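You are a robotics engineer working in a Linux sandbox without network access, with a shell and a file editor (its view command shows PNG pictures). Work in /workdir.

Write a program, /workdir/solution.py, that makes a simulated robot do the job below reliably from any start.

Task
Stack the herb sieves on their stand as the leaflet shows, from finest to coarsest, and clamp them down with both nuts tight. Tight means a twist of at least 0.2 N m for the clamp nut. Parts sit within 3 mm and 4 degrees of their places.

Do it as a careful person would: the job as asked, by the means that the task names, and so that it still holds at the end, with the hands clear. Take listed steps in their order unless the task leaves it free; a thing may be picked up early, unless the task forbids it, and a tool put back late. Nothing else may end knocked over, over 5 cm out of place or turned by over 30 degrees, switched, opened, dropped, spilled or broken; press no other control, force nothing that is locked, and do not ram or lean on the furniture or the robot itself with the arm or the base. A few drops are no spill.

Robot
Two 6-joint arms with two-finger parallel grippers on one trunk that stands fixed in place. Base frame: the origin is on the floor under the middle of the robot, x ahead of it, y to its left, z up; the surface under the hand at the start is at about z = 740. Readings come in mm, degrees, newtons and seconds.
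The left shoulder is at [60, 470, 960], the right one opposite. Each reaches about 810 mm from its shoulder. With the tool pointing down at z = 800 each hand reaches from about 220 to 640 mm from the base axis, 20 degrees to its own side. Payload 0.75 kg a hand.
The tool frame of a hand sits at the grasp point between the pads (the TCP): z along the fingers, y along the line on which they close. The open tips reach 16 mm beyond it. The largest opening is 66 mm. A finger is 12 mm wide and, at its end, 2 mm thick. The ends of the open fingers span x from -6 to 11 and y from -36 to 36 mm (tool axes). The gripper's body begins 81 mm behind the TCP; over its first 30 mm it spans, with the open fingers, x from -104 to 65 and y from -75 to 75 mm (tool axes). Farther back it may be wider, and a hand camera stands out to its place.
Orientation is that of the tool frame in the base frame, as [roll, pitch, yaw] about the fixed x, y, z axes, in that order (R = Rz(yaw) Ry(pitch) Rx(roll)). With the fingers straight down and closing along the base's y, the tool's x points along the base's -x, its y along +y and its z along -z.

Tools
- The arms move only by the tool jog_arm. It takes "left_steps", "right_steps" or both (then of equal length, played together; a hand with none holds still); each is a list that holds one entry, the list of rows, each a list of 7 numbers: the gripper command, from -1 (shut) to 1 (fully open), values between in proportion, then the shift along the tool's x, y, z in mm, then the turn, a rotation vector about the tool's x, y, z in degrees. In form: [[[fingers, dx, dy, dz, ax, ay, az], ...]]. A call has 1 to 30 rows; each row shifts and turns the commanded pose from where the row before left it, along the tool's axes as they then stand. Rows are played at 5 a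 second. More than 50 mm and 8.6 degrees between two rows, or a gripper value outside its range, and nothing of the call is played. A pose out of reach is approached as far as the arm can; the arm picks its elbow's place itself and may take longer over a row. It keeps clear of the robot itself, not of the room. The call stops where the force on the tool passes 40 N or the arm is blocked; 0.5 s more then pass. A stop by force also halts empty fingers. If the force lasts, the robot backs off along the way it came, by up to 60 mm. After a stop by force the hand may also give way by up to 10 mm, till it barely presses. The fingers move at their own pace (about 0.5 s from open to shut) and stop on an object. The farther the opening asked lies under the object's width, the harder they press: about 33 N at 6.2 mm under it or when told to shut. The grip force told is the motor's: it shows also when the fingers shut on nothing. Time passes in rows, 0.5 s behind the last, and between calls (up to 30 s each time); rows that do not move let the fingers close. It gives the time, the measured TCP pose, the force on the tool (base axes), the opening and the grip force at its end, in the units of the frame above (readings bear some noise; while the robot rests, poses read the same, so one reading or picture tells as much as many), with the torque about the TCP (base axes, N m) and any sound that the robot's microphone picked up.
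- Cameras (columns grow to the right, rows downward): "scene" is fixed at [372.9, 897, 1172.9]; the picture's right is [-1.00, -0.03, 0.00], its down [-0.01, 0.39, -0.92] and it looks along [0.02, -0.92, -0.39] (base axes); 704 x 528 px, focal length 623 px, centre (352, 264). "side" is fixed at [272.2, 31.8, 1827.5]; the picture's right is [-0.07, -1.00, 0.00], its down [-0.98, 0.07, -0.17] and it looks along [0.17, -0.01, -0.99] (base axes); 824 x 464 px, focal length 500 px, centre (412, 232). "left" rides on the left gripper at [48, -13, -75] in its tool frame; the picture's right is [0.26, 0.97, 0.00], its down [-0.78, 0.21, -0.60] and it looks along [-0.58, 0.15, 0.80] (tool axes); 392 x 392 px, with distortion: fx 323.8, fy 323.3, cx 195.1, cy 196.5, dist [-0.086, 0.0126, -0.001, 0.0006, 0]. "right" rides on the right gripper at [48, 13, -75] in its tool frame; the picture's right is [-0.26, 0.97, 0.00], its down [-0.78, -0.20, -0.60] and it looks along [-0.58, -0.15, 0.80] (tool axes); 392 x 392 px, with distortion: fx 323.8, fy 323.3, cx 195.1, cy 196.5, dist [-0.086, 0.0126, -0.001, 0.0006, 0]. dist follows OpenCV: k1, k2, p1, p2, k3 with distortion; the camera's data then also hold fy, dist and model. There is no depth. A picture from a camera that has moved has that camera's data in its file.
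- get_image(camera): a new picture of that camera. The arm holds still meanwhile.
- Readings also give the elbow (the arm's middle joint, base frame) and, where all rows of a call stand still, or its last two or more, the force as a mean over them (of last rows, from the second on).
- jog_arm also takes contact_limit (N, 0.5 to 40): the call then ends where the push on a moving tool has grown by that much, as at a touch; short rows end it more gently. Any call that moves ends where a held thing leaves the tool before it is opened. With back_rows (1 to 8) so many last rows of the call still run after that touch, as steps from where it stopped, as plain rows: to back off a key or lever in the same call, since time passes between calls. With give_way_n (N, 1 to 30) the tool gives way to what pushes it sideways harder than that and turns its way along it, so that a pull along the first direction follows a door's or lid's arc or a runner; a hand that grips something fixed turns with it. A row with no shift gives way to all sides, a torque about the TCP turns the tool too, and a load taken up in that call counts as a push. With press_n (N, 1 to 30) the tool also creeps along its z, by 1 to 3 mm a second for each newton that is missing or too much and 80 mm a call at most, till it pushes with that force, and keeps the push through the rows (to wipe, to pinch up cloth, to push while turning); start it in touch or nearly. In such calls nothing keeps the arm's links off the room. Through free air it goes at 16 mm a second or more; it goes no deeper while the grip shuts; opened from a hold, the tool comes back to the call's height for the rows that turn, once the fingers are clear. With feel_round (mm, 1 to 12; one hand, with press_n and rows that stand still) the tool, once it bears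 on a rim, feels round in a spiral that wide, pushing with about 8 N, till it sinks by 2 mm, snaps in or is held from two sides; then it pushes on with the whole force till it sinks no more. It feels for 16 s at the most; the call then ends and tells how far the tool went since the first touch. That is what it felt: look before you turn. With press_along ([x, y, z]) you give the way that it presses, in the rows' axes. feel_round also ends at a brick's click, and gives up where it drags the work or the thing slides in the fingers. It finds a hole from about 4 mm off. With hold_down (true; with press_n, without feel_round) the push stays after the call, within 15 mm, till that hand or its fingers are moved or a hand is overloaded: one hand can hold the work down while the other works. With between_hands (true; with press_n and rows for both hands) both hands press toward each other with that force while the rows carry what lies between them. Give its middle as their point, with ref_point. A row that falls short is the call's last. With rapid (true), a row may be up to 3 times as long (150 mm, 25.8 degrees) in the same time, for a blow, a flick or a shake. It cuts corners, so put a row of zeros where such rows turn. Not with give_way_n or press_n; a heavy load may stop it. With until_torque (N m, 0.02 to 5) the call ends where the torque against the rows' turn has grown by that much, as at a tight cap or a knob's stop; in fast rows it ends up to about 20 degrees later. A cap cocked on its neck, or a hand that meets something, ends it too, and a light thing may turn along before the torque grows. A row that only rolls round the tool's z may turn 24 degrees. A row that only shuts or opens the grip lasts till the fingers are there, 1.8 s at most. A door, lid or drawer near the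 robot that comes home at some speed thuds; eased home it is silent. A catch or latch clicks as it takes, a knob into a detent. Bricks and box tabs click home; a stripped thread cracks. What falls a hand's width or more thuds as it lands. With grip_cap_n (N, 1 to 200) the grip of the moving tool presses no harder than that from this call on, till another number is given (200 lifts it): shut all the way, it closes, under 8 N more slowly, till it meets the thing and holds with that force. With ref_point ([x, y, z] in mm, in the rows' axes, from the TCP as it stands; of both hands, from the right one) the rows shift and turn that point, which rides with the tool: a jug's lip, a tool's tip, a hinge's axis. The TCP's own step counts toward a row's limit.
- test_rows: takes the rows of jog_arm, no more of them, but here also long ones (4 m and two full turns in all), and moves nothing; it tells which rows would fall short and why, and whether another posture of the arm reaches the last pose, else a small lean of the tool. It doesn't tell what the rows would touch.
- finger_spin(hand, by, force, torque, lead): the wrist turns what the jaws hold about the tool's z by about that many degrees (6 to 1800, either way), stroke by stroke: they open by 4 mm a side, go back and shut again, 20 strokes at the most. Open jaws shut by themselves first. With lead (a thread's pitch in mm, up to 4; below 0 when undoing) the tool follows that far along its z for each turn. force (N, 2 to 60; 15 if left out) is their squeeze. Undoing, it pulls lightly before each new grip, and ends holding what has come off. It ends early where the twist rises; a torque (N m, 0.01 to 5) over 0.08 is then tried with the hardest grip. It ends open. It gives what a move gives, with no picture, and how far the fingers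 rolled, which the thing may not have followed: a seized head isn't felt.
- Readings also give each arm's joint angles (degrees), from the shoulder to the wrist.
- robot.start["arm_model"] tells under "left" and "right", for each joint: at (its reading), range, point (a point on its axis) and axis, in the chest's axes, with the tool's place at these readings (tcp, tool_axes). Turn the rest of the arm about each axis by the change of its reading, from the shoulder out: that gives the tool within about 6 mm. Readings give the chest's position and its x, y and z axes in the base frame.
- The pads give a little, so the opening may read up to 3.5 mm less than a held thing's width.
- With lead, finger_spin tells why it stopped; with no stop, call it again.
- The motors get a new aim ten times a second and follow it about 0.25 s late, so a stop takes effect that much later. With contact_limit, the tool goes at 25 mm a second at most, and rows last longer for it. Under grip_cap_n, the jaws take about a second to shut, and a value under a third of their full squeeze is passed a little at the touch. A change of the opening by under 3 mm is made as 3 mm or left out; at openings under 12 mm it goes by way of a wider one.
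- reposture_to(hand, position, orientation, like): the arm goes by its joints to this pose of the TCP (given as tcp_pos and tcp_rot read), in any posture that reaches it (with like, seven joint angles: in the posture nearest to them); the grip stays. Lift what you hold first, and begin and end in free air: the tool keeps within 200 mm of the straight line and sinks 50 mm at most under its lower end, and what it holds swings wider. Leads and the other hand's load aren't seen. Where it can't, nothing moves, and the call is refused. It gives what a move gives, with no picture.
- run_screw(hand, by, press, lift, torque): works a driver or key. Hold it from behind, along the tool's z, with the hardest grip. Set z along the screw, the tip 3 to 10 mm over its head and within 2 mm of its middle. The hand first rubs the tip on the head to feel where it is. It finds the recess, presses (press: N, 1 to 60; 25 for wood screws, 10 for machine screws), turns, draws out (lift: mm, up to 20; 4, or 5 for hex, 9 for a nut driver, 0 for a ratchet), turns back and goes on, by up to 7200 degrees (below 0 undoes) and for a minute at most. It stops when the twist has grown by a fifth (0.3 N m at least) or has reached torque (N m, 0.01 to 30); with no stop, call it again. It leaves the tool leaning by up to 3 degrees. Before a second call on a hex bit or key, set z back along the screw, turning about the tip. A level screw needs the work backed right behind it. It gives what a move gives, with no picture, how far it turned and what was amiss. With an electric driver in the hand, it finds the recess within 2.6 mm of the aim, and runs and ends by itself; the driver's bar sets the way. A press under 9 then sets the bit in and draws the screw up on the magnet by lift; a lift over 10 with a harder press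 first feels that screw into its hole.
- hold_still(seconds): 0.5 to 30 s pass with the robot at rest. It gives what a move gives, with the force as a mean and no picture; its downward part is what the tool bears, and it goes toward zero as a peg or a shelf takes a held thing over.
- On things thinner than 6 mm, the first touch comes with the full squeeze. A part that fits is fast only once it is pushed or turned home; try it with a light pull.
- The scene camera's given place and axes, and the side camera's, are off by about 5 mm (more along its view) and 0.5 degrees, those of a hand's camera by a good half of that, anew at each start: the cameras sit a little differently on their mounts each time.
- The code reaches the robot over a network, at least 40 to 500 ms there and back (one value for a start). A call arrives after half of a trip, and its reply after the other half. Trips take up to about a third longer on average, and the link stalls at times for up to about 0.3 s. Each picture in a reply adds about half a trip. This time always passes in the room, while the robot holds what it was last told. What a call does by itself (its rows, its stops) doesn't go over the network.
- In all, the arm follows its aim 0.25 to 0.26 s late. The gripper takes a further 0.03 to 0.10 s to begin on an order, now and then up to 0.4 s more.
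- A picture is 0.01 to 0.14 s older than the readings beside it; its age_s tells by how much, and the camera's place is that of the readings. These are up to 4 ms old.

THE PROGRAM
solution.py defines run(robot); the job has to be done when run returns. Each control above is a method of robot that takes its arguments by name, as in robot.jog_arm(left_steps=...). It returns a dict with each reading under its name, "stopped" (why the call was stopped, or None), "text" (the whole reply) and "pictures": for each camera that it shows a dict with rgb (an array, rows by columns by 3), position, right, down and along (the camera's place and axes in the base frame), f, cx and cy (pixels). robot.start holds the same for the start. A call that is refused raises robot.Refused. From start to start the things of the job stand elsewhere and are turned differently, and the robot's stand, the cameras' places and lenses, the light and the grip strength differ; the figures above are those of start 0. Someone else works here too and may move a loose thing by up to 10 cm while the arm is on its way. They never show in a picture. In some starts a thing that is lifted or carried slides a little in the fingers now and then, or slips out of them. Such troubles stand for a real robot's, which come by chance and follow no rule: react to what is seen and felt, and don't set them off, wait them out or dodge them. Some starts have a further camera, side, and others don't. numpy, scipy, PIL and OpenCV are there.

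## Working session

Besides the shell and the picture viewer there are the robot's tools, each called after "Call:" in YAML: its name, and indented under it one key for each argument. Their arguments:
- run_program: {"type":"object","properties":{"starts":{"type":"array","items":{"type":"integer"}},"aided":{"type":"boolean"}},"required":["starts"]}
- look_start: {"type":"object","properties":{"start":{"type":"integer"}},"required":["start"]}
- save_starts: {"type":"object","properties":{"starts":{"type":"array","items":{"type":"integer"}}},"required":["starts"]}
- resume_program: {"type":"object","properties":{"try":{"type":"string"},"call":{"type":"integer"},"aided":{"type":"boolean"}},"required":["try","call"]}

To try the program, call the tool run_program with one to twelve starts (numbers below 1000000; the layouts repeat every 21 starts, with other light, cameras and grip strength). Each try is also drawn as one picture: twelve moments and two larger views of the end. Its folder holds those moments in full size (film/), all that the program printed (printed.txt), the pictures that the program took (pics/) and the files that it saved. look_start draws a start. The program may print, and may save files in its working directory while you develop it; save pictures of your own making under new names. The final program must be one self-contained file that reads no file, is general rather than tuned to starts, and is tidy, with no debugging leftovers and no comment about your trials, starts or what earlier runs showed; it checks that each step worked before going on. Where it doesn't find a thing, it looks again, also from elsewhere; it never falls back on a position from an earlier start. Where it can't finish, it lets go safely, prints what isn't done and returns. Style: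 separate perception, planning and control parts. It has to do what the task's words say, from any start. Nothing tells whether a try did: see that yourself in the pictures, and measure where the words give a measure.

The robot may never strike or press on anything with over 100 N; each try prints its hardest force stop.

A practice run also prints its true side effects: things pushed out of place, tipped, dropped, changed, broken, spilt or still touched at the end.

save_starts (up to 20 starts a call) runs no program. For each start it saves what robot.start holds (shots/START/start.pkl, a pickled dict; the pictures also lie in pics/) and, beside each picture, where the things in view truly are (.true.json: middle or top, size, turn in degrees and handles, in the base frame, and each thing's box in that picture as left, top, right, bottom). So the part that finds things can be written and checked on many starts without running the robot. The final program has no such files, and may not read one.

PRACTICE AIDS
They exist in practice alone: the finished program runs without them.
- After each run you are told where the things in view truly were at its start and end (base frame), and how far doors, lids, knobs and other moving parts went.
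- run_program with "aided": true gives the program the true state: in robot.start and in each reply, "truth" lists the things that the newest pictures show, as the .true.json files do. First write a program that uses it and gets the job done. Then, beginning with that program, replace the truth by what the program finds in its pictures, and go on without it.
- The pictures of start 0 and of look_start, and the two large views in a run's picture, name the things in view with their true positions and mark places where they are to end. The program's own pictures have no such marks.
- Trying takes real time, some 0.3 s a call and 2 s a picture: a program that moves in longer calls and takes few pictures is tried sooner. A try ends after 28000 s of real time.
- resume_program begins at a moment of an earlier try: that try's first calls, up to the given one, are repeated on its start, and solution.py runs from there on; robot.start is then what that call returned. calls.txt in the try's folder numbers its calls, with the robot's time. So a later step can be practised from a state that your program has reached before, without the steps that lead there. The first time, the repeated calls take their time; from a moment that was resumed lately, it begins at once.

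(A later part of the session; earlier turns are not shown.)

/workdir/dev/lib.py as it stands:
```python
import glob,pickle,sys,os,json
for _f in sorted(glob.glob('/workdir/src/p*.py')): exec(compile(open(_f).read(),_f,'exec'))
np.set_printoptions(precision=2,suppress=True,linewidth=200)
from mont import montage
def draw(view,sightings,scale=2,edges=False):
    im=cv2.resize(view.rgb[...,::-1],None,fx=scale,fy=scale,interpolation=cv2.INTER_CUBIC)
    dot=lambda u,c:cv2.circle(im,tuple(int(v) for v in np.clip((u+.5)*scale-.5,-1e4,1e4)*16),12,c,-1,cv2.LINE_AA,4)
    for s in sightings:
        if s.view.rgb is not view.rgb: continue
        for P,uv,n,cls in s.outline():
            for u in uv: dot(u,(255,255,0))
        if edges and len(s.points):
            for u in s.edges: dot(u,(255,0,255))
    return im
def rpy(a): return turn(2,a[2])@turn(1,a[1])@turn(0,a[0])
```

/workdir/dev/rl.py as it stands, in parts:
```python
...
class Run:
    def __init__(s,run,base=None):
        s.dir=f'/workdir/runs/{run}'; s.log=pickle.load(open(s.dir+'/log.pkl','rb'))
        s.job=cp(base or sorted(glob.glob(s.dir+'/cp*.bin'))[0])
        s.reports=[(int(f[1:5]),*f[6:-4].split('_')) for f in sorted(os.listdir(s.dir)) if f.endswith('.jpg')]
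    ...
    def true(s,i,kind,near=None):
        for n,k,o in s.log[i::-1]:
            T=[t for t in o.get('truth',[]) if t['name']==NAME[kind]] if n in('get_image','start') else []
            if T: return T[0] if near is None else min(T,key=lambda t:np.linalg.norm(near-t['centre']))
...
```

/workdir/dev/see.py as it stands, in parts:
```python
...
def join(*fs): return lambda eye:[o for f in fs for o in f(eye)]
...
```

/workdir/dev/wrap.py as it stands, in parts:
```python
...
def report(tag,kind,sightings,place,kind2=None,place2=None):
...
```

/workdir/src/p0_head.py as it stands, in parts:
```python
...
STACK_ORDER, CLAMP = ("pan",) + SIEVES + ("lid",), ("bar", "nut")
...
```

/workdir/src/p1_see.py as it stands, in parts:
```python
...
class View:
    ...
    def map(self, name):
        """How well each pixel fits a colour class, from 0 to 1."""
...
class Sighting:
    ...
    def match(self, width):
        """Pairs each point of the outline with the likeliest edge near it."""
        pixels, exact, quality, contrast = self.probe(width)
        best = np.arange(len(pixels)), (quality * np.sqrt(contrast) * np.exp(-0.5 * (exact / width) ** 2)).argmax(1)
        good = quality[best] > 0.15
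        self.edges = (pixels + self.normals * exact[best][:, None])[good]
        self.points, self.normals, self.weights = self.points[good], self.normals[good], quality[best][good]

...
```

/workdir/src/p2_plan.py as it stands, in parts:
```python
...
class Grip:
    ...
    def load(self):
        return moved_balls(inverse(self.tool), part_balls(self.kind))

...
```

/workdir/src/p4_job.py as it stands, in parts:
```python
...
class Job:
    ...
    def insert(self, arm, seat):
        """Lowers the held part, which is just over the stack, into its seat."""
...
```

Call:
run_program:
  starts: [0,10,16,17,18,19]
  aided: true

```text
start 0: the program ran to its end; ended at 673 s after 433 calls; force stops 1, the hardest at 40 N; side effects: sieve bar is still touched; picture: runs/024_start0/film.png
truly, at the start (base frame, mm): catch pan middle [496.0, -302.0, 753.0], turned 66.0 degrees; green sieve middle [645.0, 239.0, 753.0], turned 104.0 degrees; red sieve middle [387.0, 265.0, 753.0], turned 95.0 degrees; blue sieve middle [617.0, -189.0, 753.0], turned -161.0 degrees; yellow sieve middle [562.0, 388.0, 753.0], turned -147.0 degrees; purple sieve middle [579.0, 124.0, 753.0], turned -97.0 degrees; orange sieve middle [500.0, -180.0, 753.0], turned -90.0 degrees; sieve lid middle [386.0, -121.0, 753.0], turned 40.0 degrees; clamp bar middle [383.0, 93.0, 755.0], turned -170.0 degrees; clamp nut middle [506.0, 255.0, 749.0], turned -75.0 degrees; clamp nut middle [542.0, -394.0, 749.0], turned -166.0 degrees; sieve stand middle [570.0, -20.0, 847.0], turned -90.0 degrees
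truly, at the end (base frame, mm): catch pan middle [381.0, 5.0, 772.0], turned 27.0 degrees; green sieve middle [381.0, 6.0, 791.0], turned 150.0 degrees; red sieve middle [381.0, 7.0, 810.0], turned 26.0 degrees; blue sieve middle [381.0, 7.0, 829.0], turned 162.0 degrees; yellow sieve middle [381.0, 8.0, 848.0], turned 120.0 degrees; purple sieve middle [381.0, 9.0, 867.0], turned -43.0 degrees; orange sieve middle [380.0, 9.0, 886.0], turned -139.0 degrees; sieve lid middle [381.0, 9.0, 905.0], turned -54.0 degrees; clamp bar middle [374.0, 3.0, 937.0], turned 99.0 degrees; clamp nut middle [506.0, 255.0, 749.0], turned -75.0 degrees; clamp nut middle [542.0, -394.0, 749.0], turned -166.0 degrees; sieve stand middle [382.0, 5.0, 847.0], turned -73.0 degrees
239   ! the purple has moved
432   ! the bar does not show over the stand
432   ! an arm cannot reach far enough
432   ! an arm cannot reach far enough
432   ! an arm cannot reach far enough
432   ! an arm cannot reach far enough
432   ! an arm cannot reach far enough
Stopped because an arm cannot reach far enough. Not done: fit the bar, fit the left nut, fit the right nut, run the left nut down, tighten the right nut, tighten the left nut, put the stand back, check the stack, take the hands away.
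calls 433 pics 153 cpu 86

start 10: the program ran to its end; ended at 1014 s after 657 calls; force stops 3, the hardest at 40 N; side effects: sieve bar is still touched; picture: runs/024_start10/film.png
truly, at the start (base frame, mm): catch pan middle [378.0, -319.0, 753.0], turned -68.0 degrees; green sieve middle [385.0, 6.0, 753.0], turned 20.0 degrees; red sieve middle [391.0, 191.0, 753.0], turned 80.0 degrees; blue sieve middle [574.0, -215.0, 753.0], turned 176.0 degrees; yellow sieve middle [522.0, 318.0, 753.0], turned 38.0 degrees; purple sieve middle [673.0, 117.0, 753.0], turned 88.0 degrees; orange sieve middle [488.0, -520.0, 753.0], turned 82.0 degrees; sieve lid middle [673.0, -241.0, 753.0], turned 92.0 degrees; clamp bar middle [415.0, -173.0, 755.0], turned 38.0 degrees; clamp nut middle [420.0, 105.0, 749.0], turned -158.0 degrees; clamp nut middle [598.0, -443.0, 749.0], turned -168.0 degrees; sieve stand middle [570.0, -70.0, 847.0], turned -90.0 degrees
truly, at the end (base frame, mm): catch pan middle [373.0, 25.0, 772.0], turned 180.0 degrees; green sieve middle [374.0, 26.0, 791.0], turned 71.0 degrees; red sieve middle [374.0, 27.0, 810.0], turned -158.0 degrees; blue sieve middle [374.0, 26.0, 829.0], turned 131.0 degrees; yellow sieve middle [374.0, 26.0, 848.0], turned 23.0 degrees; purple sieve middle [374.0, 26.0, 867.0], turned 149.0 degrees; orange sieve middle [374.0, 26.0, 886.0], turned -146.0 degrees; sieve lid middle [373.0, 26.0, 905.0], turned 112.0 degrees; clamp bar middle [362.0, 22.0, 948.0], turned 100.0 degrees; clamp nut middle [399.0, 202.0, 749.0], turned -149.0 degrees; clamp nut middle [598.0, -443.0, 749.0], turned -168.0 degrees; sieve stand middle [373.0, 25.0, 847.0], turned -72.0 degrees
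558   ! the bar does not sit right
601   ! the bar does not sit right
613   ! a move was stopped: stopped in row 4 (left hand): the held thing left the tool; the commanded pose is now the measured one
633   ! the left hand does not hold the bar
653   ! the stand is not in its place
655   ! a move was stopped: stopped in row 4 (left hand): the force on the tool passed its limit at 40 N (the readings are from after the stop); the commanded pose is now the measured one
Stopped because a move was stopped: stopped in row 4 (left hand): the force on the tool passed its limit at 40 N (the readings are from after the stop); the commanded pose is now the measured one. Not done: fit the bar, fit the left nut, fit the right nut, run the left nut down, tighten the right nut, tighten the left nut, put the stand back, check the stack, take the hands away.
calls 657 pics 193 cpu 138

start 16: the program ran to its end; ended at 1258 s after 851 calls; force stops 0; side effects: none; picture: runs/024_start16/film.png
truly, at the start (base frame, mm): catch pan middle [281.0, -346.0, 753.0], turned 3.0 degrees; green sieve middle [323.0, 106.0, 753.0], turned -148.0 degrees; red sieve middle [454.0, 191.0, 753.0], turned 104.0 degrees; blue sieve middle [523.0, -139.0, 753.0], turned 84.0 degrees; yellow sieve middle [681.0, 380.0, 753.0], turned -40.0 degrees; purple sieve middle [660.0, 89.0, 753.0], turned -103.0 degrees; orange sieve middle [363.0, -176.0, 753.0], turned -37.0 degrees; sieve lid middle [523.0, -254.0, 753.0], turned 125.0 degrees; clamp bar middle [679.0, 232.0, 755.0], turned 22.0 degrees; clamp nut middle [512.0, 391.0, 749.0], turned -51.0 degrees; clamp nut middle [379.0, -283.0, 749.0], turned -40.0 degrees; sieve stand middle [520.0, 30.0, 847.0], turned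 -90.0 degrees
truly, at the end (base frame, mm): catch pan middle [510.0, 26.0, 772.0], turned 54.0 degrees; green sieve middle [511.0, 26.0, 791.0], turned 114.0 degrees; red sieve middle [511.0, 26.0, 810.0], turned 34.0 degrees; blue sieve middle [510.0, 27.0, 829.0], turned 122.0 degrees; yellow sieve middle [511.0, 26.0, 848.0], turned -91.0 degrees; purple sieve middle [512.0, 26.0, 867.0], turned -57.0 degrees; orange sieve middle [512.0, 27.0, 886.0], turned 3.0 degrees; sieve lid middle [512.0, 27.0, 905.0], turned -174.0 degrees; clamp bar middle [511.0, 26.0, 917.0], turned -92.0 degrees; clamp nut middle [512.0, 91.0, 942.0], turned 169.0 degrees; clamp nut middle [507.0, -37.0, 942.0], turned -34.0 degrees
The sieves are stacked and clamped.
calls 851 pics 241 cpu 140

start 17: the program ran to its end; ended at 1915 s after 1216 calls; force stops 0; side effects: none; picture: runs/024_start17/film.png
truly, at the start (base frame, mm): catch pan middle [517.0, -334.0, 753.0], turned -136.0 degrees; green sieve middle [354.0, 234.0, 753.0], turned 7.0 degrees; red sieve middle [486.0, 233.0, 753.0], turned -85.0 degrees; blue sieve middle [610.0, -175.0, 753.0], turned -78.0 degrees; yellow sieve middle [612.0, 318.0, 753.0], turned 163.0 degrees; purple sieve middle [654.0, 150.0, 753.0], turned -165.0 degrees; orange sieve middle [313.0, 74.0, 753.0], turned 27.0 degrees; sieve lid middle [389.0, -142.0, 753.0], turned 48.0 degrees; clamp bar middle [431.0, 71.0, 755.0], turned -90.0 degrees; clamp nut middle [379.0, 406.0, 749.0], turned 121.0 degrees; clamp nut middle [368.0, -353.0, 749.0], turned 152.0 degrees; sieve stand middle [520.0, 30.0, 847.0], turned -90.0 degrees
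truly, at the end (base frame, mm): catch pan middle [518.0, 20.0, 772.0], turned -40.0 degrees; green sieve middle [519.0, 19.0, 791.0], turned -62.0 degrees; red sieve middle [518.0, 19.0, 810.0], turned -10.0 degrees; blue sieve middle [519.0, 18.0, 829.0], turned -130.0 degrees; yellow sieve middle [518.0, 19.0, 848.0], turned 121.0 degrees; purple sieve middle [519.0, 18.0, 867.0], turned -140.0 degrees; orange sieve middle [519.0, 19.0, 886.0], turned 123.0 degrees; sieve lid middle [520.0, 19.0, 905.0], turned 112.0 degrees; clamp bar middle [519.0, 19.0, 917.0], turned -84.0 degrees; clamp nut middle [512.0, 83.0, 942.0], turned -3.0 degrees; clamp nut middle [524.0, -44.0, 941.0], turned 167.0 degrees
462   ! the bar does not sit right
506   ! the bar does not sit right
1013   ! the stand does not follow the hands
1091   ! the stand does not follow the hands
1169   ! the stand does not follow the hands
The sieves are stacked and clamped.
calls 1216 pics 343 cpu 194

start 18: the program ran to its end; ended at 1428 s after 967 calls; force stops 0; side effects: none; picture: runs/024_start18/film.png
truly, at the start (base frame, mm): catch pan middle [618.0, -395.0, 753.0], turned -170.0 degrees; green sieve middle [752.0, 349.0, 753.0], turned 98.0 degrees; red sieve middle [566.0, 371.0, 753.0], turned -152.0 degrees; blue sieve middle [678.0, -134.0, 753.0], turned -70.0 degrees; yellow sieve middle [374.0, 55.0, 753.0], turned -105.0 degrees; purple sieve middle [705.0, 206.0, 753.0], turned 21.0 degrees; orange sieve middle [399.0, -61.0, 753.0], turned -100.0 degrees; sieve lid middle [599.0, -266.0, 753.0], turned 96.0 degrees; clamp bar middle [459.0, 214.0, 755.0], turned 73.0 degrees; clamp nut middle [551.0, 212.0, 749.0], turned 47.0 degrees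; clamp nut middle [597.0, -190.0, 749.0], turned -77.0 degrees; sieve stand middle [620.0, 30.0, 847.0], turned -90.0 degrees
truly, at the end (base frame, mm): catch pan middle [614.0, 21.0, 772.0], turned -74.0 degrees; green sieve middle [615.0, 22.0, 791.0], turned 104.0 degrees; red sieve middle [614.0, 22.0, 810.0], turned 118.0 degrees; blue sieve middle [615.0, 22.0, 829.0], turned 77.0 degrees; yellow sieve middle [615.0, 22.0, 848.0], turned -8.0 degrees; purple sieve middle [616.0, 22.0, 867.0], turned 48.0 degrees; orange sieve middle [616.0, 21.0, 886.0], turned -17.0 degrees; sieve lid middle [616.0, 21.0, 905.0], turned 129.0 degrees; clamp bar middle [615.0, 21.0, 917.0], turned 94.0 degrees; clamp nut middle [610.0, 86.0, 942.0], turned -35.0 degrees; clamp nut middle [619.0, -42.0, 942.0], turned -101.0 degrees
506   ! the bar does not sit right
The sieves are stacked and clamped.
calls 967 pics 267 cpu 184

start 19: the program ran to its end; ended at 1246 s after 865 calls; force stops 0; side effects: none; picture: runs/024_start19/film.png
truly, at the start (base frame, mm): catch pan middle [507.0, -269.0, 753.0], turned 120.0 degrees; green sieve middle [496.0, 182.0, 753.0], turned -90.0 degrees; red sieve middle [271.0, 324.0, 753.0], turned -133.0 degrees; blue sieve middle [541.0, -139.0, 753.0], turned 117.0 degrees; yellow sieve middle [599.0, 347.0, 753.0], turned -37.0 degrees; purple sieve middle [655.0, 201.0, 753.0], turned -16.0 degrees; orange sieve middle [381.0, 99.0, 753.0], turned 165.0 degrees; sieve lid middle [375.0, -369.0, 753.0], turned 165.0 degrees; clamp bar middle [316.0, -60.0, 755.0], turned 162.0 degrees; clamp nut middle [487.0, 367.0, 749.0], turned -149.0 degrees; clamp nut middle [297.0, -137.0, 749.0], turned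 -84.0 degrees; sieve stand middle [520.0, 30.0, 847.0], turned -90.0 degrees
truly, at the end (base frame, mm): catch pan middle [513.0, 29.0, 772.0], turned -167.0 degrees; green sieve middle [513.0, 29.0, 791.0], turned -25.0 degrees; red sieve middle [512.0, 30.0, 810.0], turned 3.0 degrees; blue sieve middle [513.0, 30.0, 829.0], turned 45.0 degrees; yellow sieve middle [513.0, 30.0, 848.0], turned -97.0 degrees; purple sieve middle [514.0, 30.0, 867.0], turned -32.0 degrees; orange sieve middle [514.0, 30.0, 886.0], turned 112.0 degrees; sieve lid middle [515.0, 30.0, 905.0], turned 90.0 degrees; clamp bar middle [514.0, 29.0, 917.0], turned -91.0 degrees; clamp nut middle [513.0, 93.0, 942.0], turned 120.0 degrees; clamp nut middle [512.0, -35.0, 942.0], turned -34.0 degrees
456   ! the bar does not sit right
The sieves are stacked and clamped.
calls 865 pics 257 cpu 135
```

```bash
cd /workdir; for s in 0 17 18; do echo == $s; awk '/# haul/{f=1} /# nut left/{f=0} f' runs/024_start$s/report.txt | grep -v "^[0-9]* # cp" | awk '/nut/{exit} {print}' | cut -c1-150 | head -42; done
```

```text
== 0
359 # haul [375.   0.] [(np.float64(91.0), 50), (np.float64(91.0), 50)]
364  stand stand 34/49 all 590/909 | err [ 1.2 -0.5 -0.1] at [570.0, -20.0, 847.0] tilt 0
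378  stand stand 32/59 all 665/969 | err [ 1.8 -0.7  0.1] at [374.0, -1.0, 847.0] tilt 0
378 # bar left 20 0
381  confirm bar 81/82 all 81/82 | err [1.7 0.4 0.3] at [400.0, 198.0, 755.0] tilt 0
389  stand stand 106/120 all 272/397 | err [ 4.2 -0.1 -0.4] at [374.0, -1.0, 847.0] tilt 0
395  held bar 51/52 all 404/523 rel [ -0.8  -1.7 203.4] lean 0.2 | err [-1.8  0.3 -0.1] tilt 0
398  held bar 50/52 all 402/521 rel [  0.6  -0.2 202.1] lean 0.6 | err [-1.5 -0.3 -0.4] tilt 1
409  held bar 52/53 all 401/511 rel [  0.7  -2.4 201.9] lean 0.6 | err [-1.4 -0.3 -0.6] tilt 0
417  held bar 52/52 all 407/515 rel [ -0.5  -0.5 196.6] lean 0.2 | err [-2.4 -0.5 -0.9] tilt 1
420  held bar 51/52 all 401/511 rel [ -0.3  -3.3 187.4] lean 5.7 | err [-3.1 -0.7 -1.2] tilt 5
420 #   in [-3.2  0.3 25.4  0.8  5.6  0. ]
423  held bar 47/50 all 405/540 rel [  1.9  -4.5 180.4] lean 12.5 | err [-2.3 -0.1 -0.4] tilt 12
423 #   in [-4.3 -2.  18.4 -1.1 12.4  1.3]
426  held bar 51/52 all 417/558 rel [ -3.   -4.8 186.2] lean 16.5 | err [-0.1 -0.4 -0.9] tilt 16
432  held bar 43/64 all 274/610 rel [ -6.1  -1.1 198.4] lean 6.1 | err [3.6 0.6 6.8] tilt 17
432 #   ! the bar does not show over the stand
432 #   ! an arm cannot reach far enough
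432 #   ! an arm cannot reach far enough
432 #   ! an arm cannot reach far enough
432 #   ! an arm cannot reach far enough
432 #   ! an arm cannot reach far enough
== 17
389 # haul [375.   0.] [(np.float64(91.0), 50), (np.float64(91.0), 50)]
394  stand stand 31/64 all 559/803 | err [-1.   6.5 -0.4] at [520.0, 30.0, 847.0] tilt 0
404  stand stand 33/57 all 639/828 | err [-0.8  4.  -0.6] at [378.0, -2.0, 847.0] tilt 0
404 # bar left 20 0
407  confirm bar 82/82 all 82/82 | err [-3.2  5.5  0.1] at [644.0, 413.0, 755.0] tilt 0
417  stand stand 112/120 all 279/362 | err [ 0.6  4.4 -0.6] at [378.0, -2.0, 847.0] tilt 0
422  held bar 51/53 all 418/506 rel [ -0.4   2.  203.9] lean 0.8 | err [-1.2  0.2 -0.6] tilt 1
427  held bar 52/53 all 424/493 rel [ -0.2  -0.1 203. ] lean 0.9 | err [-1.1  0.2 -0.5] tilt 1
435  held bar 53/53 all 424/495 rel [  0.1   0.  197. ] lean 0.2 | err [-0.7  0.  -0.5] tilt 1
438  held bar 51/53 all 418/487 rel [ -0.   -1.6 192.4] lean 1.1 | err [-0.9 -0.2 -1.1] tilt 1
438 #   in [-1.4 -0.3 30.4 -0.   1.1 -0.2]
441  held bar 35/52 all 397/482 rel [ -0.4  -1.  202. ] lean 1.0 | err [-1.3  0.3 -0.5] tilt 1
443  held bar 51/53 all 409/478 rel [ -0.1  -1.1 202.4] lean 1.0 | err [-1.   0.2 -1.1] tilt 1
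451  held bar 51/53 all 408/481 rel [ -0.2   0.4 195.2] lean 0.7 | err [-1.3  0.4 -0.3] tilt 0
454  held bar 52/53 all 408/483 rel [ -1.   -1.4 185.3] lean 0.9 | err [-0.7  0.7 -1.2] tilt 1
454 #   in [-1.3  0.9 23.3  0.9  0.1  0.4]
457  held bar 27/34 all 343/427 rel [  0.5  -1.7 166. ] lean 0.7 | err [-0.5  0.5 -0.5] tilt 0
457 #   in [-1.5 -0.8  4.  -0.5  0.4 -0.1]
461  seated bar 63/64 all 395/478 rel [ -1.3  -1.7 165.4] lean 0.3 | err [-2.1  0.5 -1.1] tilt 0
462 #   ! the bar does not sit right
462 # bar right 20 0
466  confirm bar 79/82 all 79/82 | err [-1.6  4.4 -1.2] at [379.0, -4.0, 922.0] tilt 0
477  stand stand 113/120 all 287/352 | err [-1.7  3.8 -0.3] at [378.0, -2.0, 847.0] tilt 0
481  held bar 37/37 all 418/471 rel [ -0.7   1.7 202.7] lean 0.4 | err [-0.6  0.6 -0.8] tilt 1
484  held bar 37/37 all 417/477 rel [ -1.5  -0.3 202.9] lean 0.4 | err [-0.2  0.7 -0.6] tilt 1
495  held bar 37/37 all 419/471 rel [  0.    0.1 196.4] lean 0.1 | err [-0.9  0.1 -1.1] tilt 0
498  held bar 37/37 all 410/467 rel [ -1.2   1.4 188.7] lean 0.4 | err [-0.1  0.3 -0.8] tilt 1
498 #   in [ 1.4  0.9 26.7 -0.  -0.4  0.2]
501  held bar 35/35 all 357/439 rel [ -0.4   1.4 165.5] lean 0.4 | err [-1.1  0.4 -1. ] tilt 0
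501 #   in [ 1.5  0.1  3.5  0.3 -0.3  0.5]
505  seated bar 61/64 all 424/497 rel [  0.4   1.3 165.6] lean 0.1 | err [-0.5  0.3 -0.9] tilt 0
506 #   ! the bar does not sit right
506 # bar right 28 0
510  confirm bar 75/83 all 75/83 | err [-1.6  2.9 -1.4] at [379.0, -1.0, 922.0] tilt 0
517  stand stand 113/120 all 297/348 | err [-1.7  3.7 -0.2] at [378.0, -2.0, 847.0] tilt 0
521  held bar 37/38 all 411/479 rel [ -0.8   0.8 208.4] lean 0.4 | err [-0.5  0.7 -1.1] tilt 1
524  held bar 38/38 all 423/482 rel [ -1.2  -0.6 200.6] lean 0.3 | err [-0.   0.4 -0.9] tilt 1
535  held bar 37/38 all 411/479 rel [ -0.5   0.7 196.1] lean 0.2 | err [-0.4  0.8 -0.4] tilt 0
545  held bar 38/38 all 417/488 rel [  0.4  -0.6 196.1] lean 0.7 | err [-0.5  0.5 -0.4] tilt 0
551  held bar 38/38 all 418/476 rel [  0.2   0.  196.8] lean 0.9 | err [ 0.1  0.1 -0.7] tilt 0
554  held bar 38/38 all 402/471 rel [ -0.4   0.4 188. ] lean 0.2 | err [-0.2  0.3 -0.5] tilt 1
554 #   in [ 0.3  0.1 26.   0.2 -0.2 -0.1]
== 18
444 # haul [375.   0.] [(np.float64(91.0), 50), (np.float64(111.0), 50)]
449  stand stand 34/50 all 674/932 | err [-5.4  2.3  0.7] at [620.0, 30.0, 847.0] tilt 0
459  stand stand 27/39 all 713/949 | err [-5.4  1.7 -0.3] at [383.0, -4.0, 847.0] tilt 0
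459 # bar left 20 0
462  confirm bar 79/79 all 79/79 | err [-5.4  2.   0.5] at [459.0, 214.0, 755.0] tilt 0
470  stand stand 104/120 all 250/409 | err [-5.5  3.4 -1.2] at [383.0, -4.0, 847.0] tilt 0
475  held bar 50/50 all 390/534 rel [  1.   -0.9 204.8] lean 0.6 | err [ 0.1  0.2 -0.7] tilt 1
478  held bar 50/50 all 389/530 rel [ -0.   -0.1 204.2] lean 0.5 | err [ 0.1  0.1 -1.3] tilt 1
484  held bar 30/49 all 352/519 rel [ -1.9  -2.7 197.1] lean 0.9 | err [-1.8 -2.6  0.6] tilt 1
489  held bar 50/50 all 373/518 rel [  2.1   2.6 194.8] lean 0.7 | err [ 0.1 -0.6 -0.7] tilt 1
495  held bar 49/49 all 378/515 rel [ -0.3  -0.  196. ] lean 0.7 | err [-0.2  0.  -1.5] tilt 1
498  held bar 32/49 all 324/478 rel [ -1.4  -0.9 186.3] lean 0.5 | err [-2.3 -1.9  0.8] tilt 1
498 #   in [-0.9  1.5 24.3  0.5  0.1 -0.8]
501  held bar 25/33 all 282/418 rel [  0.8  -0.4 166. ] lean 0.6 | err [-0.3 -0.3 -0.5] tilt 0
501 #   in [-0.3 -0.8  4.  -0.4  0.4 -0.2]
505  seated bar 65/69 all 366/490 rel [  0.3   0.1 160.1] lean 0.4 | err [ 0.1  0.1 -1.4] tilt 0
506 #   ! the bar does not sit right
506 # bar right 20 0
510  confirm bar 74/81 all 74/81 | err [-7.2  2.9 -2.7] at [383.0, -4.0, 917.0] tilt 0
518  stand stand 111/120 all 307/394 | err [-6.9  2.  -0.2] at [383.0, -4.0, 847.0] tilt 0
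522  held bar 44/46 all 431/532 rel [  1.1  -2.4 208.8] lean 1.1 | err [-1.2  0.7 -0.7] tilt 0
526  held bar 45/46 all 431/519 rel [ -0.5   0.5 203.7] lean 0.5 | err [-0.7  0.6 -0.8] tilt 1
531  held bar 47/48 all 428/521 rel [ -0.8  -0.9 196.4] lean 1.1 | err [-1.4  0.2 -0.1] tilt 1
541  held bar 47/48 all 420/513 rel [  1.5   1.  196.9] lean 0.9 | err [-1.3 -0.  -0.6] tilt 1
551  held bar 47/48 all 431/518 rel [ -0.4  -0.1 197.1] lean 1.6 | err [-1.  -0.1 -0.4] tilt 1
554  held bar 44/47 all 419/515 rel [  0.3  -1.  186.3] lean 0.3 | err [-0.8 -0.8 -0.2] tilt 0
554 #   in [-0.6 -0.4 24.3 -0.3  0.  -0.2]
557  held bar 41/43 all 379/497 rel [ -0.4  -0.6 161.1] lean 0.8 | err [-1.  -0.4 -0.4] tilt 0
557 #   in [-0.3  0.2 -0.9  0.8  0.1 -0.6]
561  seated bar 68/71 all 443/562 rel [  0.1  -0.6 161. ] lean 0.5 | err [-0.9 -0.5 -0.5] tilt 0
907 # haul [613.   32.8] [(np.float64(91.0), 50), (np.float64(111.0), 50)]
915  stand stand 0/0 all 726/1004 | err [-5.2  1.4 -0.3] at [388.0, -4.0, 847.0] tilt 0
926  stand stand 0/0 all 609/877 | err [-5.8  3.1  0. ] at [606.0, 21.0, 847.0] tilt 0
926 # haul [613.   32.8] [(np.float64(91.0), 50), (np.float64(91.0), 50)]
932  stand stand 0/0 all 554/783 | err [-5.4  2.1  0.7] at [606.0, 21.0, 847.0] tilt 0
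942  stand stand 0/0 all 579/763 | err [-5.5  1.6  0.6] at [613.0, 22.0, 847.0] tilt 0
942 # haul [613.   32.8] [(np.float64(91.0), 50), (np.float64(91.0), 50)]
947  stand stand 0/0 all 561/761 | err [-4.9  1.5  0.8] at [613.0, 22.0, 847.0] tilt 0
957  stand stand 0/0 all 627/873 | err [-4.8  2.   0.3] at [614.0, 22.0, 847.0] tilt 0
965  end stand 49/84 all 1163/1708 | err [-6.6  1.8 -0.4] at [614.0, 22.0, 847.0] tilt 0
965 # end [[-0.2, 0.3, 0.4, 0.1, -0.1, -0.0], [0.2, 0.2, 0.2, 0.0, 0.2, -0.0], [-0.1, -1.1, -0.3, -0.7, 0.0, -0.3], [-1.4, -1.5, 0.3, -0.0, 0.0, 0.0],
```

```bash
cd /workdir && cat > /tmp/l.py <<'E'
import sys; sys.path.insert(0,'/workdir/dev')
from rl import *
r=Run('024_start17')
ims=[]
for i in (456,457,460,461,466):
    n,k,o=r.log[i]
    if n=='get_image': ims.append(cv2.resize(o['pictures'][k['camera']]['rgb'][...,::-1],None,fx=1.3,fy=1.3,interpolation=cv2.INTER_CUBIC))
r=Run('024_start0'); n,k,o=r.log[420]; ims.append(cv2.resize(o['pictures'][k['camera']]['rgb'][...,::-1],None,fx=1.3,fy=1.3,interpolation=cv2.INTER_CUBIC))
cv2.imwrite('/tmp/m.png',np.vstack([np.hstack(ims[:3]),np.hstack(ims[3:6])]))
E
python3 /tmp/l.py
```

```text
(no output)
```

View /tmp/m.png

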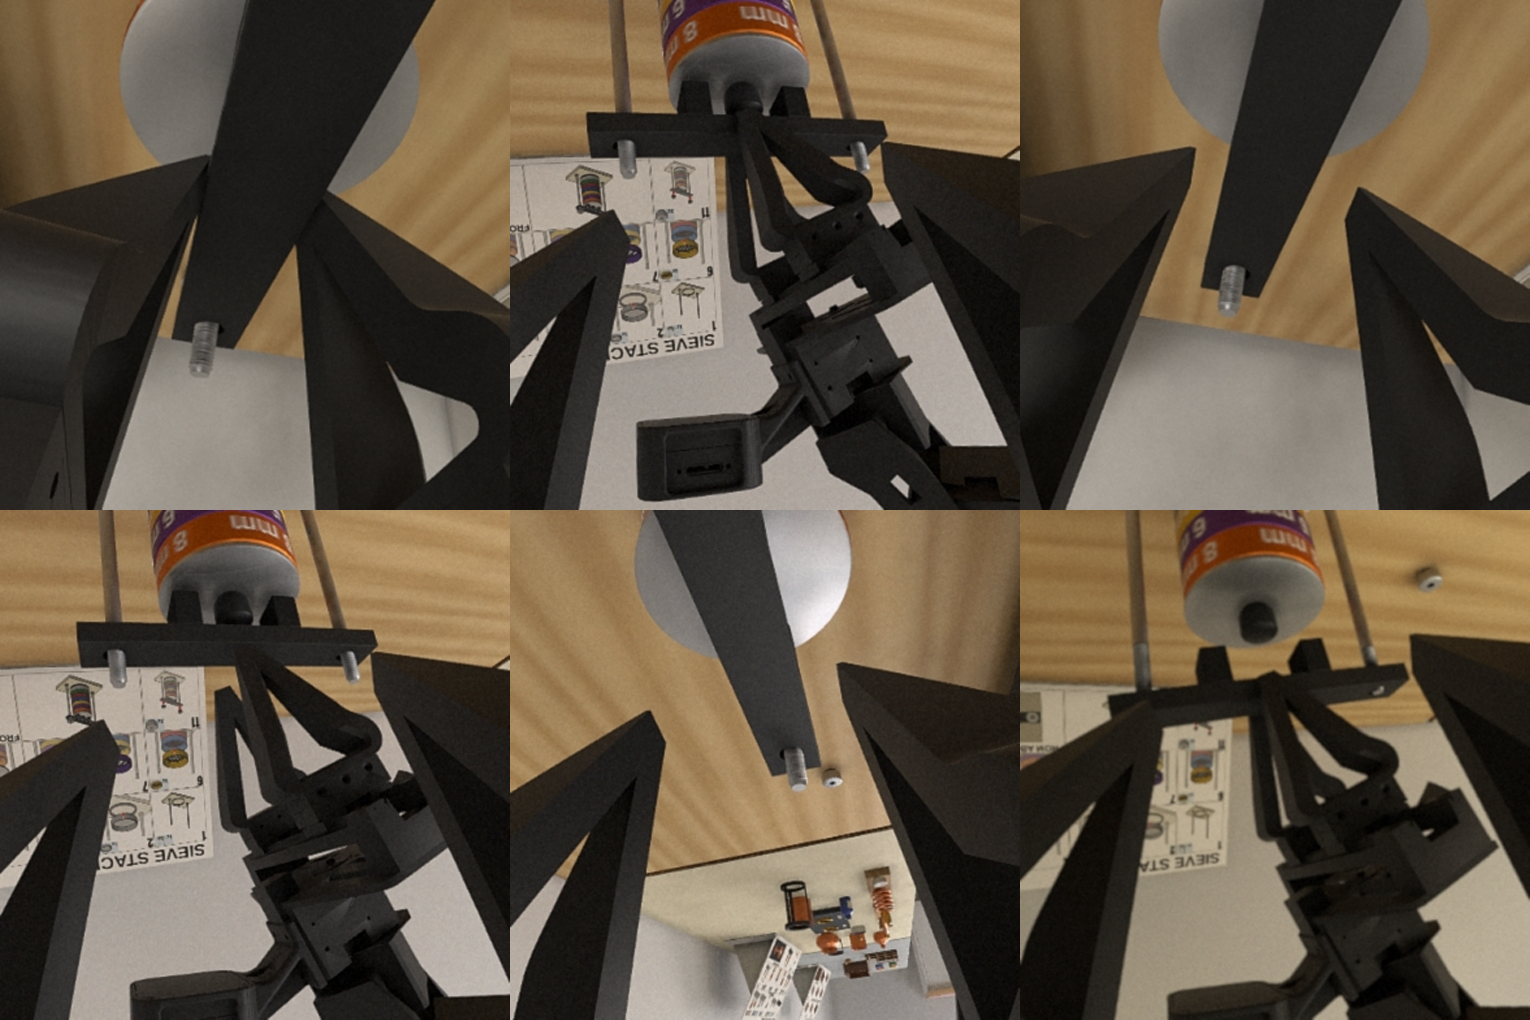

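```bash
cd /workdir && for s in 16 19; do echo == $s; awk '/# nut left/{f=1} f' runs/024_start$s/report.txt | grep -E "#|seated" | grep -v "# cp" | sed 's/np.float64//g; s/\(\.[0-9][0-9]\)[0-9]*/\1/g' | awk '/twist/{printf "t%s/%s ",$4,$6; next} /# +run/{printf "r%s(%s) ",$4,$5; next} /seated nut/{printf "[%s] ", $4; next} {print ""; print}' | cut -c1-700 | grep -v '^$'; done; for s in 17 18; do grep -A12 "# nut" runs/024_start$s/report.txt | grep "#   in"; done
```

```text
== 16
445 # nut left 0 0
495 #   in [-0.1 -0.4 14.9 -0.4  0.6 -0.2]
522 #   in [ 0.3 -0.4  5.1 -0.3 -0.4  0.1]
525 #   in [ 0.9  0.3  2.5 -0.1  0.6  0.1]
[115/138] 
530 # nut right 0 0
564 #   in [ 0.2  0.6  5.4 -0.  -0.5 -0.1]
567 #   in [0.3 0.6 0.2 0.1 0.1 0. ]
[126/138] [128/138] r199.0(0.09) [126/138] r197.9(0.06) [122/138] r196.9(0.06) [127/139] r195.8(0.08) [126/139] r194.8(0.04) [115/138] r193.8(0.08) [124/138] r192.9(0.09) [118/138] r199.0(0.06) [108/139] r197.9(0.05) [115/138] r196.9(0.07) [122/138] r195.8(0.12) [116/139] r194.8(0.04) [119/139] r193.8(0.08) [111/139] r192.9(0.04) [117/138] t0.07/0.23 t0.01/0.48 t0.07/0.69 t0.02/1.04 t0.02/1.21 t0.05/1.38 t0.03/1.50 t0.06/1.90 t0.03/2.02 t-0.03/2.28 [105/135] t0.05/0.17 t0.12/0.30 t0.02/0.60 t0.08/0.80 t0.10/0.77 t0.19/1.08 t0.16/1.99 t0.16/1.84 t0.23/1.88 t0.34/1.90 [123/138] t0.11/0.18 t0.10/0.12 t0.10/0.14 t0.08/0.27 t0.16/0.30 t0.11/0.14 t0.15/0.15 t0.19/0.16 t0.15/0.12 t0.21/0.19 [117/13
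823 # haul [513.7  34.5] [((91.0), 50), ((91.0), 50)]
849 # end [[0.2, 0.2, 0.1, 0.2, -0.5, 0.0], [-0.4, 0.1, 0.4, -0.0, 0.0, -0.0], [-0.7, -1.3, -0.3, -0.9, -0.2, 0.1], [0.3, -1.8, 0.2, 0.1, -0.1, -0.0], [-0.0, -2.1, -0.1, -0.0, -0.1, -0.0], [-0.7, -2.1, -0.1, 0.0, -0.0, 0.0], [-0.8, -1.4, -0.0, 0.0, -0.0, -0.0], [-0.5, -0.8, -0.0, 0.0, -0.0, -0.0], [-0.8, -0.5, 0.1, 0.0, 0.0, -0.0], [-0.7, 2.1, -0.0, -0.0, -0.0, -0.0], [-0.9, -0.1, 0.0, -0.0, 0.0, 0.0]]
== 19
495 # nut left 0 0
523 #   in [-0.2  0.6  6.9 -0.1 -0.3 -0.1]
526 #   in [-0.9  0.3  0.6  0.5  0.7 -0. ]
[115/139] 
531 # nut right 0 0
563 #   in [ 0.1  0.2  6.8 -0.1  0.1  0. ]
566 #   in [ 0.4  0.3  0.8 -0.  -0.  -0. ]
[115/137] [113/139] r199.0(0.01) [119/139] r197.9(0.09) [102/139] r196.9(0.09) [123/139] r195.8(0.02) [122/139] r194.8(0.04) [99/139] r193.8(0.06) [97/139] r192.9(0.06) [118/137] r199.0(0.05) [93/137] r197.9(0.05) [108/137] r196.9(0.05) [119/137] r195.8(0.07) [114/137] r194.8(0.02) [120/138] r193.8(0.04) [113/137] r192.9(0.07) [104/132] t0.03/0.18 t0.03/0.36 t0.09/0.36 t0.05/0.40 t0.04/0.64 t0.05/0.60 t0.02/0.90 t0.00/0.94 t0.03/0.92 t0.07/1.04 [103/131] t0.04/0.09 t0.08/0.32 t0.13/0.44 t0.16/0.60 t0.29/0.76 t0.30/0.85 t0.41/1.01 [85/138] t0.08/0.06 t0.16/0.41 t0.09/0.93 t0.16/1.11 t0.15/1.19 t0.19/1.52 t0.24/1.87 t0.31/1.96 t0.33/2.16 t0.39/2.31 
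822 # haul [516.8  32.7] [((91.0), 50), ((91.0), 50)]
840 # haul [516.8  32.7] [((91.0), 50), ((91.0), 50)]
863 # end [[0.1, 0.2, 0.1, -0.3, 0.3, 0.0], [-0.3, 0.3, 0.3, 0.1, -0.2, 0.0], [0.0, -0.5, -0.3, -0.4, -0.1, -0.3], [0.3, -0.5, 0.5, 0.1, 0.0, -0.0], [0.9, -1.5, -0.2, -0.0, -0.0, 0.0], [0.3, -0.6, 0.2, 0.1, 0.1, 0.0], [0.6, -0.5, -0.1, -0.0, 0.0, -0.0], [-0.3, 0.0, -0.1, -0.0, 0.0, -0.0], [0.3, 0.0, -0.1, -0.0, 0.0, -0.0], [-0.3, -0.3, 0.0, 0.0, -0.0, 0.0], [-0.6, -0.6, -0.0, 0.0, -0.0, -0.0]]
606 #   in [ 0.3  0.6  9.4  0.3 -0.   0.3]
609 #   in [ 0.8  0.   2.4 -0.2  0.7 -0.3]
645 #   in [-1.1  0.2 12.9  0.   1.3  0.1]
662 #   in [ 0.9  0.5  5.8 -0.2  0.6 -0.1]
592 #   in [-0.4  0.7  7.3  0.5  0.1 -0.1]
595 #   in [-0.4  0.3  0.4 -0.   1.5 -0.1]
628 #   in [ 0.3  0.3  6.1 -0.1 -0.6  0.1]
631 #   in [ 0.7  0.4 -0.1 -0.2 -0.4  0.1]
```

View /workdir/runs/024_start0/film.png

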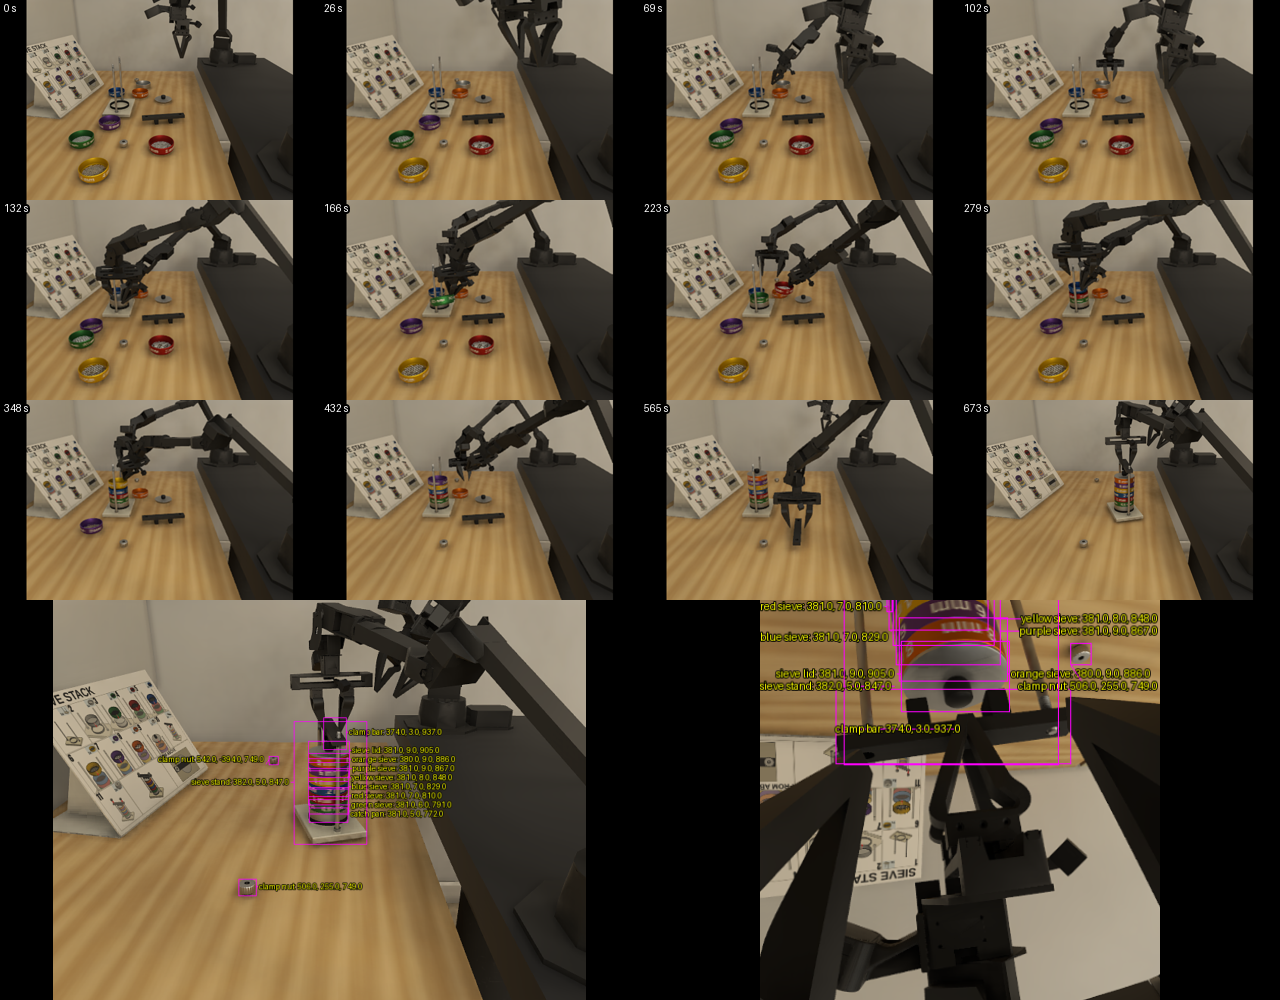

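```bash
cd /workdir && cat > dev/off.py <<'E'
"""True offsets of the parts from the stand's axis at the checkpoints."""
import sys; sys.path.insert(0,'/workdir/dev')
from rl import *
for run in sys.argv[1:]:
    r=Run(run); cps=[int(f[-8:-4]) for f in sorted(glob.glob(r.dir+'/cp*.bin'))]
    print(run)
    for name,k in (('stacked',8),('hauled',9),('bar',10),('tight',15),('end',17)):
        if k<len(cps):
            i=cps[k]; s=r.true(i,'stand')
            d=[np.subtract(r.true(i,k)['centre'],s['centre'])[:2] for k in STACK_ORDER]
            print(' ',name,s['centre'][:2],s['yaw'],' '.join(f'{x:+.0f}{y:+.0f}' for x,y in d),'max %.1f'%max(np.hypot(*v) for v in d))
E
python3 dev/off.py 024_start0 024_start10 024_start16 024_start17 024_start18 024_start19; python3 - <<'E'
import pickle
l=pickle.load(open('/workdir/runs/024_start19/log.pkl','rb'))
o=[o for n,k,o in l if n=='get_image'][-1]
print([t for t in o['truth'] if 'nut' in t['name'] or 'lid' in t['name']][:2])
E
```

```text
024_start0
  stacked [570.0, -20.0] -90.0 -1+0 +0+0 +1+0 +1+0 +1-1 +0+0 +0+0 +1+0 max 1.4
  hauled [374.0, -1.0] -91.0 +0-1 +1-1 +1+0 +2-1 +1-1 +1+0 +1+0 +1-1 max 2.2
024_start10
  stacked [570.0, -70.0] -90.0 +1+0 +1+1 +1+1 +1+1 +1+1 +1+1 +1+1 +2+1 max 2.2
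  hauled [373.0, 4.0] -86.0 +1+0 +1+0 +2+1 +2+0 +2+0 +2+0 +3+0 +3+1 max 3.2
024_start16
  stacked [520.0, 30.0] -90.0 +0-1 +1-1 +1-1 +0+0 +1+0 +2+0 +1+1 +1+1 max 2.0
  hauled [380.0, 0.0] -94.0 +1-1 +1-1 +1-1 +1+0 +1+0 +2+0 +2+0 +2+1 max 2.2
  bar [380.0, 0.0] -94.0 +1-1 +1-1 +1-1 +1+0 +1+0 +2+0 +2+0 +2+1 max 2.2
  tight [381.0, -1.0] -94.0 +1-1 +1-1 +1-1 +1-1 +1-1 +2-1 +2+0 +2+0 max 2.2
  end [510.0, 27.0] -92.0 +0-1 +1-1 +1-1 +0+0 +1-1 +2-1 +2+0 +2+0 max 2.2
024_start17
  stacked [520.0, 30.0] -90.0 +0+0 +0+0 +0-1 +0-1 +0-1 +0-1 +1-1 +1-1 max 1.4
  hauled [378.0, -2.0] -92.0 +0+0 +0-1 +0-1 +0-1 +0-1 +0-1 +0-1 +1-1 max 1.4
  bar [378.0, -2.0] -92.0 +0+0 +0-1 +0-1 +0-1 +0-1 +0-2 +0-1 +1-1 max 2.0
  tight [381.0, -2.0] -95.0 +0+0 +0+0 +0-1 +0-1 +0-1 +0-1 +0-1 +1-1 max 1.4
  end [518.0, 19.0] -84.0 +0+1 +1+0 +0+0 +1-1 +0+0 +1-1 +1+0 +2+0 max 2.0
024_start18
  stacked [620.0, 30.0] -90.0 +0-1 +0+0 -1+0 +0+0 +0+0 +0-1 +0-1 +0-2 max 2.0
  hauled [383.0, -4.0] -92.0 +0+0 +0+0 +0+1 +0+1 +1+1 +1+0 +1+0 +1-1 max 1.4
  bar [383.0, -4.0] -92.0 +0+0 +0+0 +0+1 +0+1 +1+1 +1+0 +1+0 +1-1 max 1.4
  tight [388.0, -4.0] -96.0 +0-1 +0+0 +0+0 +1+0 +1+0 +1-1 +2-1 +2-2 max 2.8
  end [614.0, 22.0] -86.0 +0-1 +1+0 +0+0 +1+0 +1+0 +2+0 +2-1 +2-1 max 2.2
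024_start19
  stacked [520.0, 30.0] -90.0 +0+0 +0+0 +0+1 -1+0 +0+1 +1+1 +1+1 +0+1 max 1.4
  hauled [380.0, -1.0] -92.0 +0+0 +0+0 +0+1 +0+1 +0+1 +1+2 +1+1 +1+2 max 2.2
  bar [380.0, -1.0] -92.0 +0+0 +0+0 +0+1 +0+1 +0+1 +1+2 +1+1 +1+2 max 2.2
  tight [384.0, 0.0] -94.0 +0-1 +0+0 +0+0 +0+0 +0+0 +1+1 +1+1 +1+1 max 1.4
  end [513.0, 29.0] -91.0 +0+0 +0+0 -1+1 +0+1 +0+1 +1+1 +1+1 +2+1 max 2.2
[{'name': 'sieve lid', 'centre': [515.0, 30.0, 905.0], 'size': [79.0, 79.0, 27.0], 'yaw': 90.0, 'tilt': 0, 'foot_top_z': [892.0, 919.0]}, {'name': 'clamp nut', 'centre': [513.0, 93.0, 942.0], 'size': [27.0, 25.0, 18.0], 'yaw': 120.0, 'tilt': 0, 'foot_top_z': [933.0, 951.0]}]
```

```bash
cd /workdir && cat > dev/errs.py <<'E'
import sys,re,glob,numpy as np,collections
D=collections.defaultdict(list)
for f in sorted(glob.glob(f'/workdir/runs/{sys.argv[1]}_start*/report.txt')):
    for l in open(f):
        m=re.match(r'\d+\s+(held|seated) (\w+) .* rel \[(.*?)\].*err \[(.*?)\]',l)
        if m: D[m[1],m[2]].append([*map(float,m[4].split()),*map(float,m[3].split()[:2])])
np.set_printoptions(precision=2,suppress=True)
for k,v in D.items():
    v=np.array(v); print(k,len(v),'err',np.median(v,0)[:3],'sd',v.std(0)[:3],'rel',v.mean(0)[3:] if k[1]!='nut' else '')
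E
python3 dev/errs.py 024
```

```text
('held', 'pan') 28 err [ 0.15  0.1  -0.4 ] sd [0.44 0.44 0.39] rel [0.79 0.13]
('seated', 'pan') 6 err [ 0.15  0.45 -0.1 ] sd [0.37 0.86 0.46] rel [-0.17  0.02]
('held', 'green') 27 err [ 0.3 -0.3 -0.1] sd [0.48 0.4  0.34] rel [ 0.84 -0.52]
('seated', 'green') 6 err [ 0.1  -0.35  0.15] sd [0.6  0.52 0.21] rel [ 0.27 -1.05]
('held', 'red') 27 err [-0.2 -0.3 -0.2] sd [0.37 0.4  0.42] rel [ 1.   -0.49]
('seated', 'red') 6 err [-0.1  -0.45  0.25] sd [0.27 0.51 0.13] rel [ 0.92 -0.53]
('held', 'blue') 27 err [0.4 0.3 0. ] sd [0.44 0.55 0.45] rel [1.   0.51]
('seated', 'blue') 6 err [0.4 0.5 0.1] sd [0.33 0.59 0.26] rel [0.57 0.47]
('held', 'yellow') 28 err [-0.1 -0.2  0.1] sd [0.47 0.42 0.34] rel [ 0.82 -0.62]
('seated', 'yellow') 6 err [-0.2  -0.45  0.05] sd [0.44 0.34 0.18] rel [ 0.08 -0.35]
('held', 'purple') 25 err [-0.1 -0.2  0.1] sd [0.67 0.54 0.48] rel [ 1.04 -0.04]
('seated', 'purple') 6 err [ 0.25 -0.3   0.25] sd [0.51 0.49 0.33] rel [ 0.67 -0.15]
('held', 'orange') 26 err [-0.5  -0.45  0.1 ] sd [0.58 0.55 0.55] rel [ 0.55 -0.19]
('seated', 'orange') 6 err [-0.15 -0.1   0.3 ] sd [0.34 0.37 0.29] rel [ 0.22 -0.53]
('held', 'lid') 27 err [-0.5 -0.1  0.6] sd [0.52 0.56 0.49] rel [ 0.07 -0.05]
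('seated', 'lid') 6 err [-0.05  0.1   1.2 ] sd [0.4  0.55 0.07] rel [0.52 0.1 ]
('held', 'bar') 80 err [-1.    0.1  -0.65] sd [1.03 0.68 1.13] rel [-0.23 -0.33]
('seated', 'bar') 13 err [-0.5  0.1 -1.2] sd [1.23 2.38 7.45] rel [-0.72  0.42]
('held', 'nut') 54 err [-0.4   0.3   0.25] sd [0.78 0.67 1.06] rel 
('seated', 'nut') 82 err [-0.4  0.   1.8] sd [0.71 0.48 0.71] rel 
```

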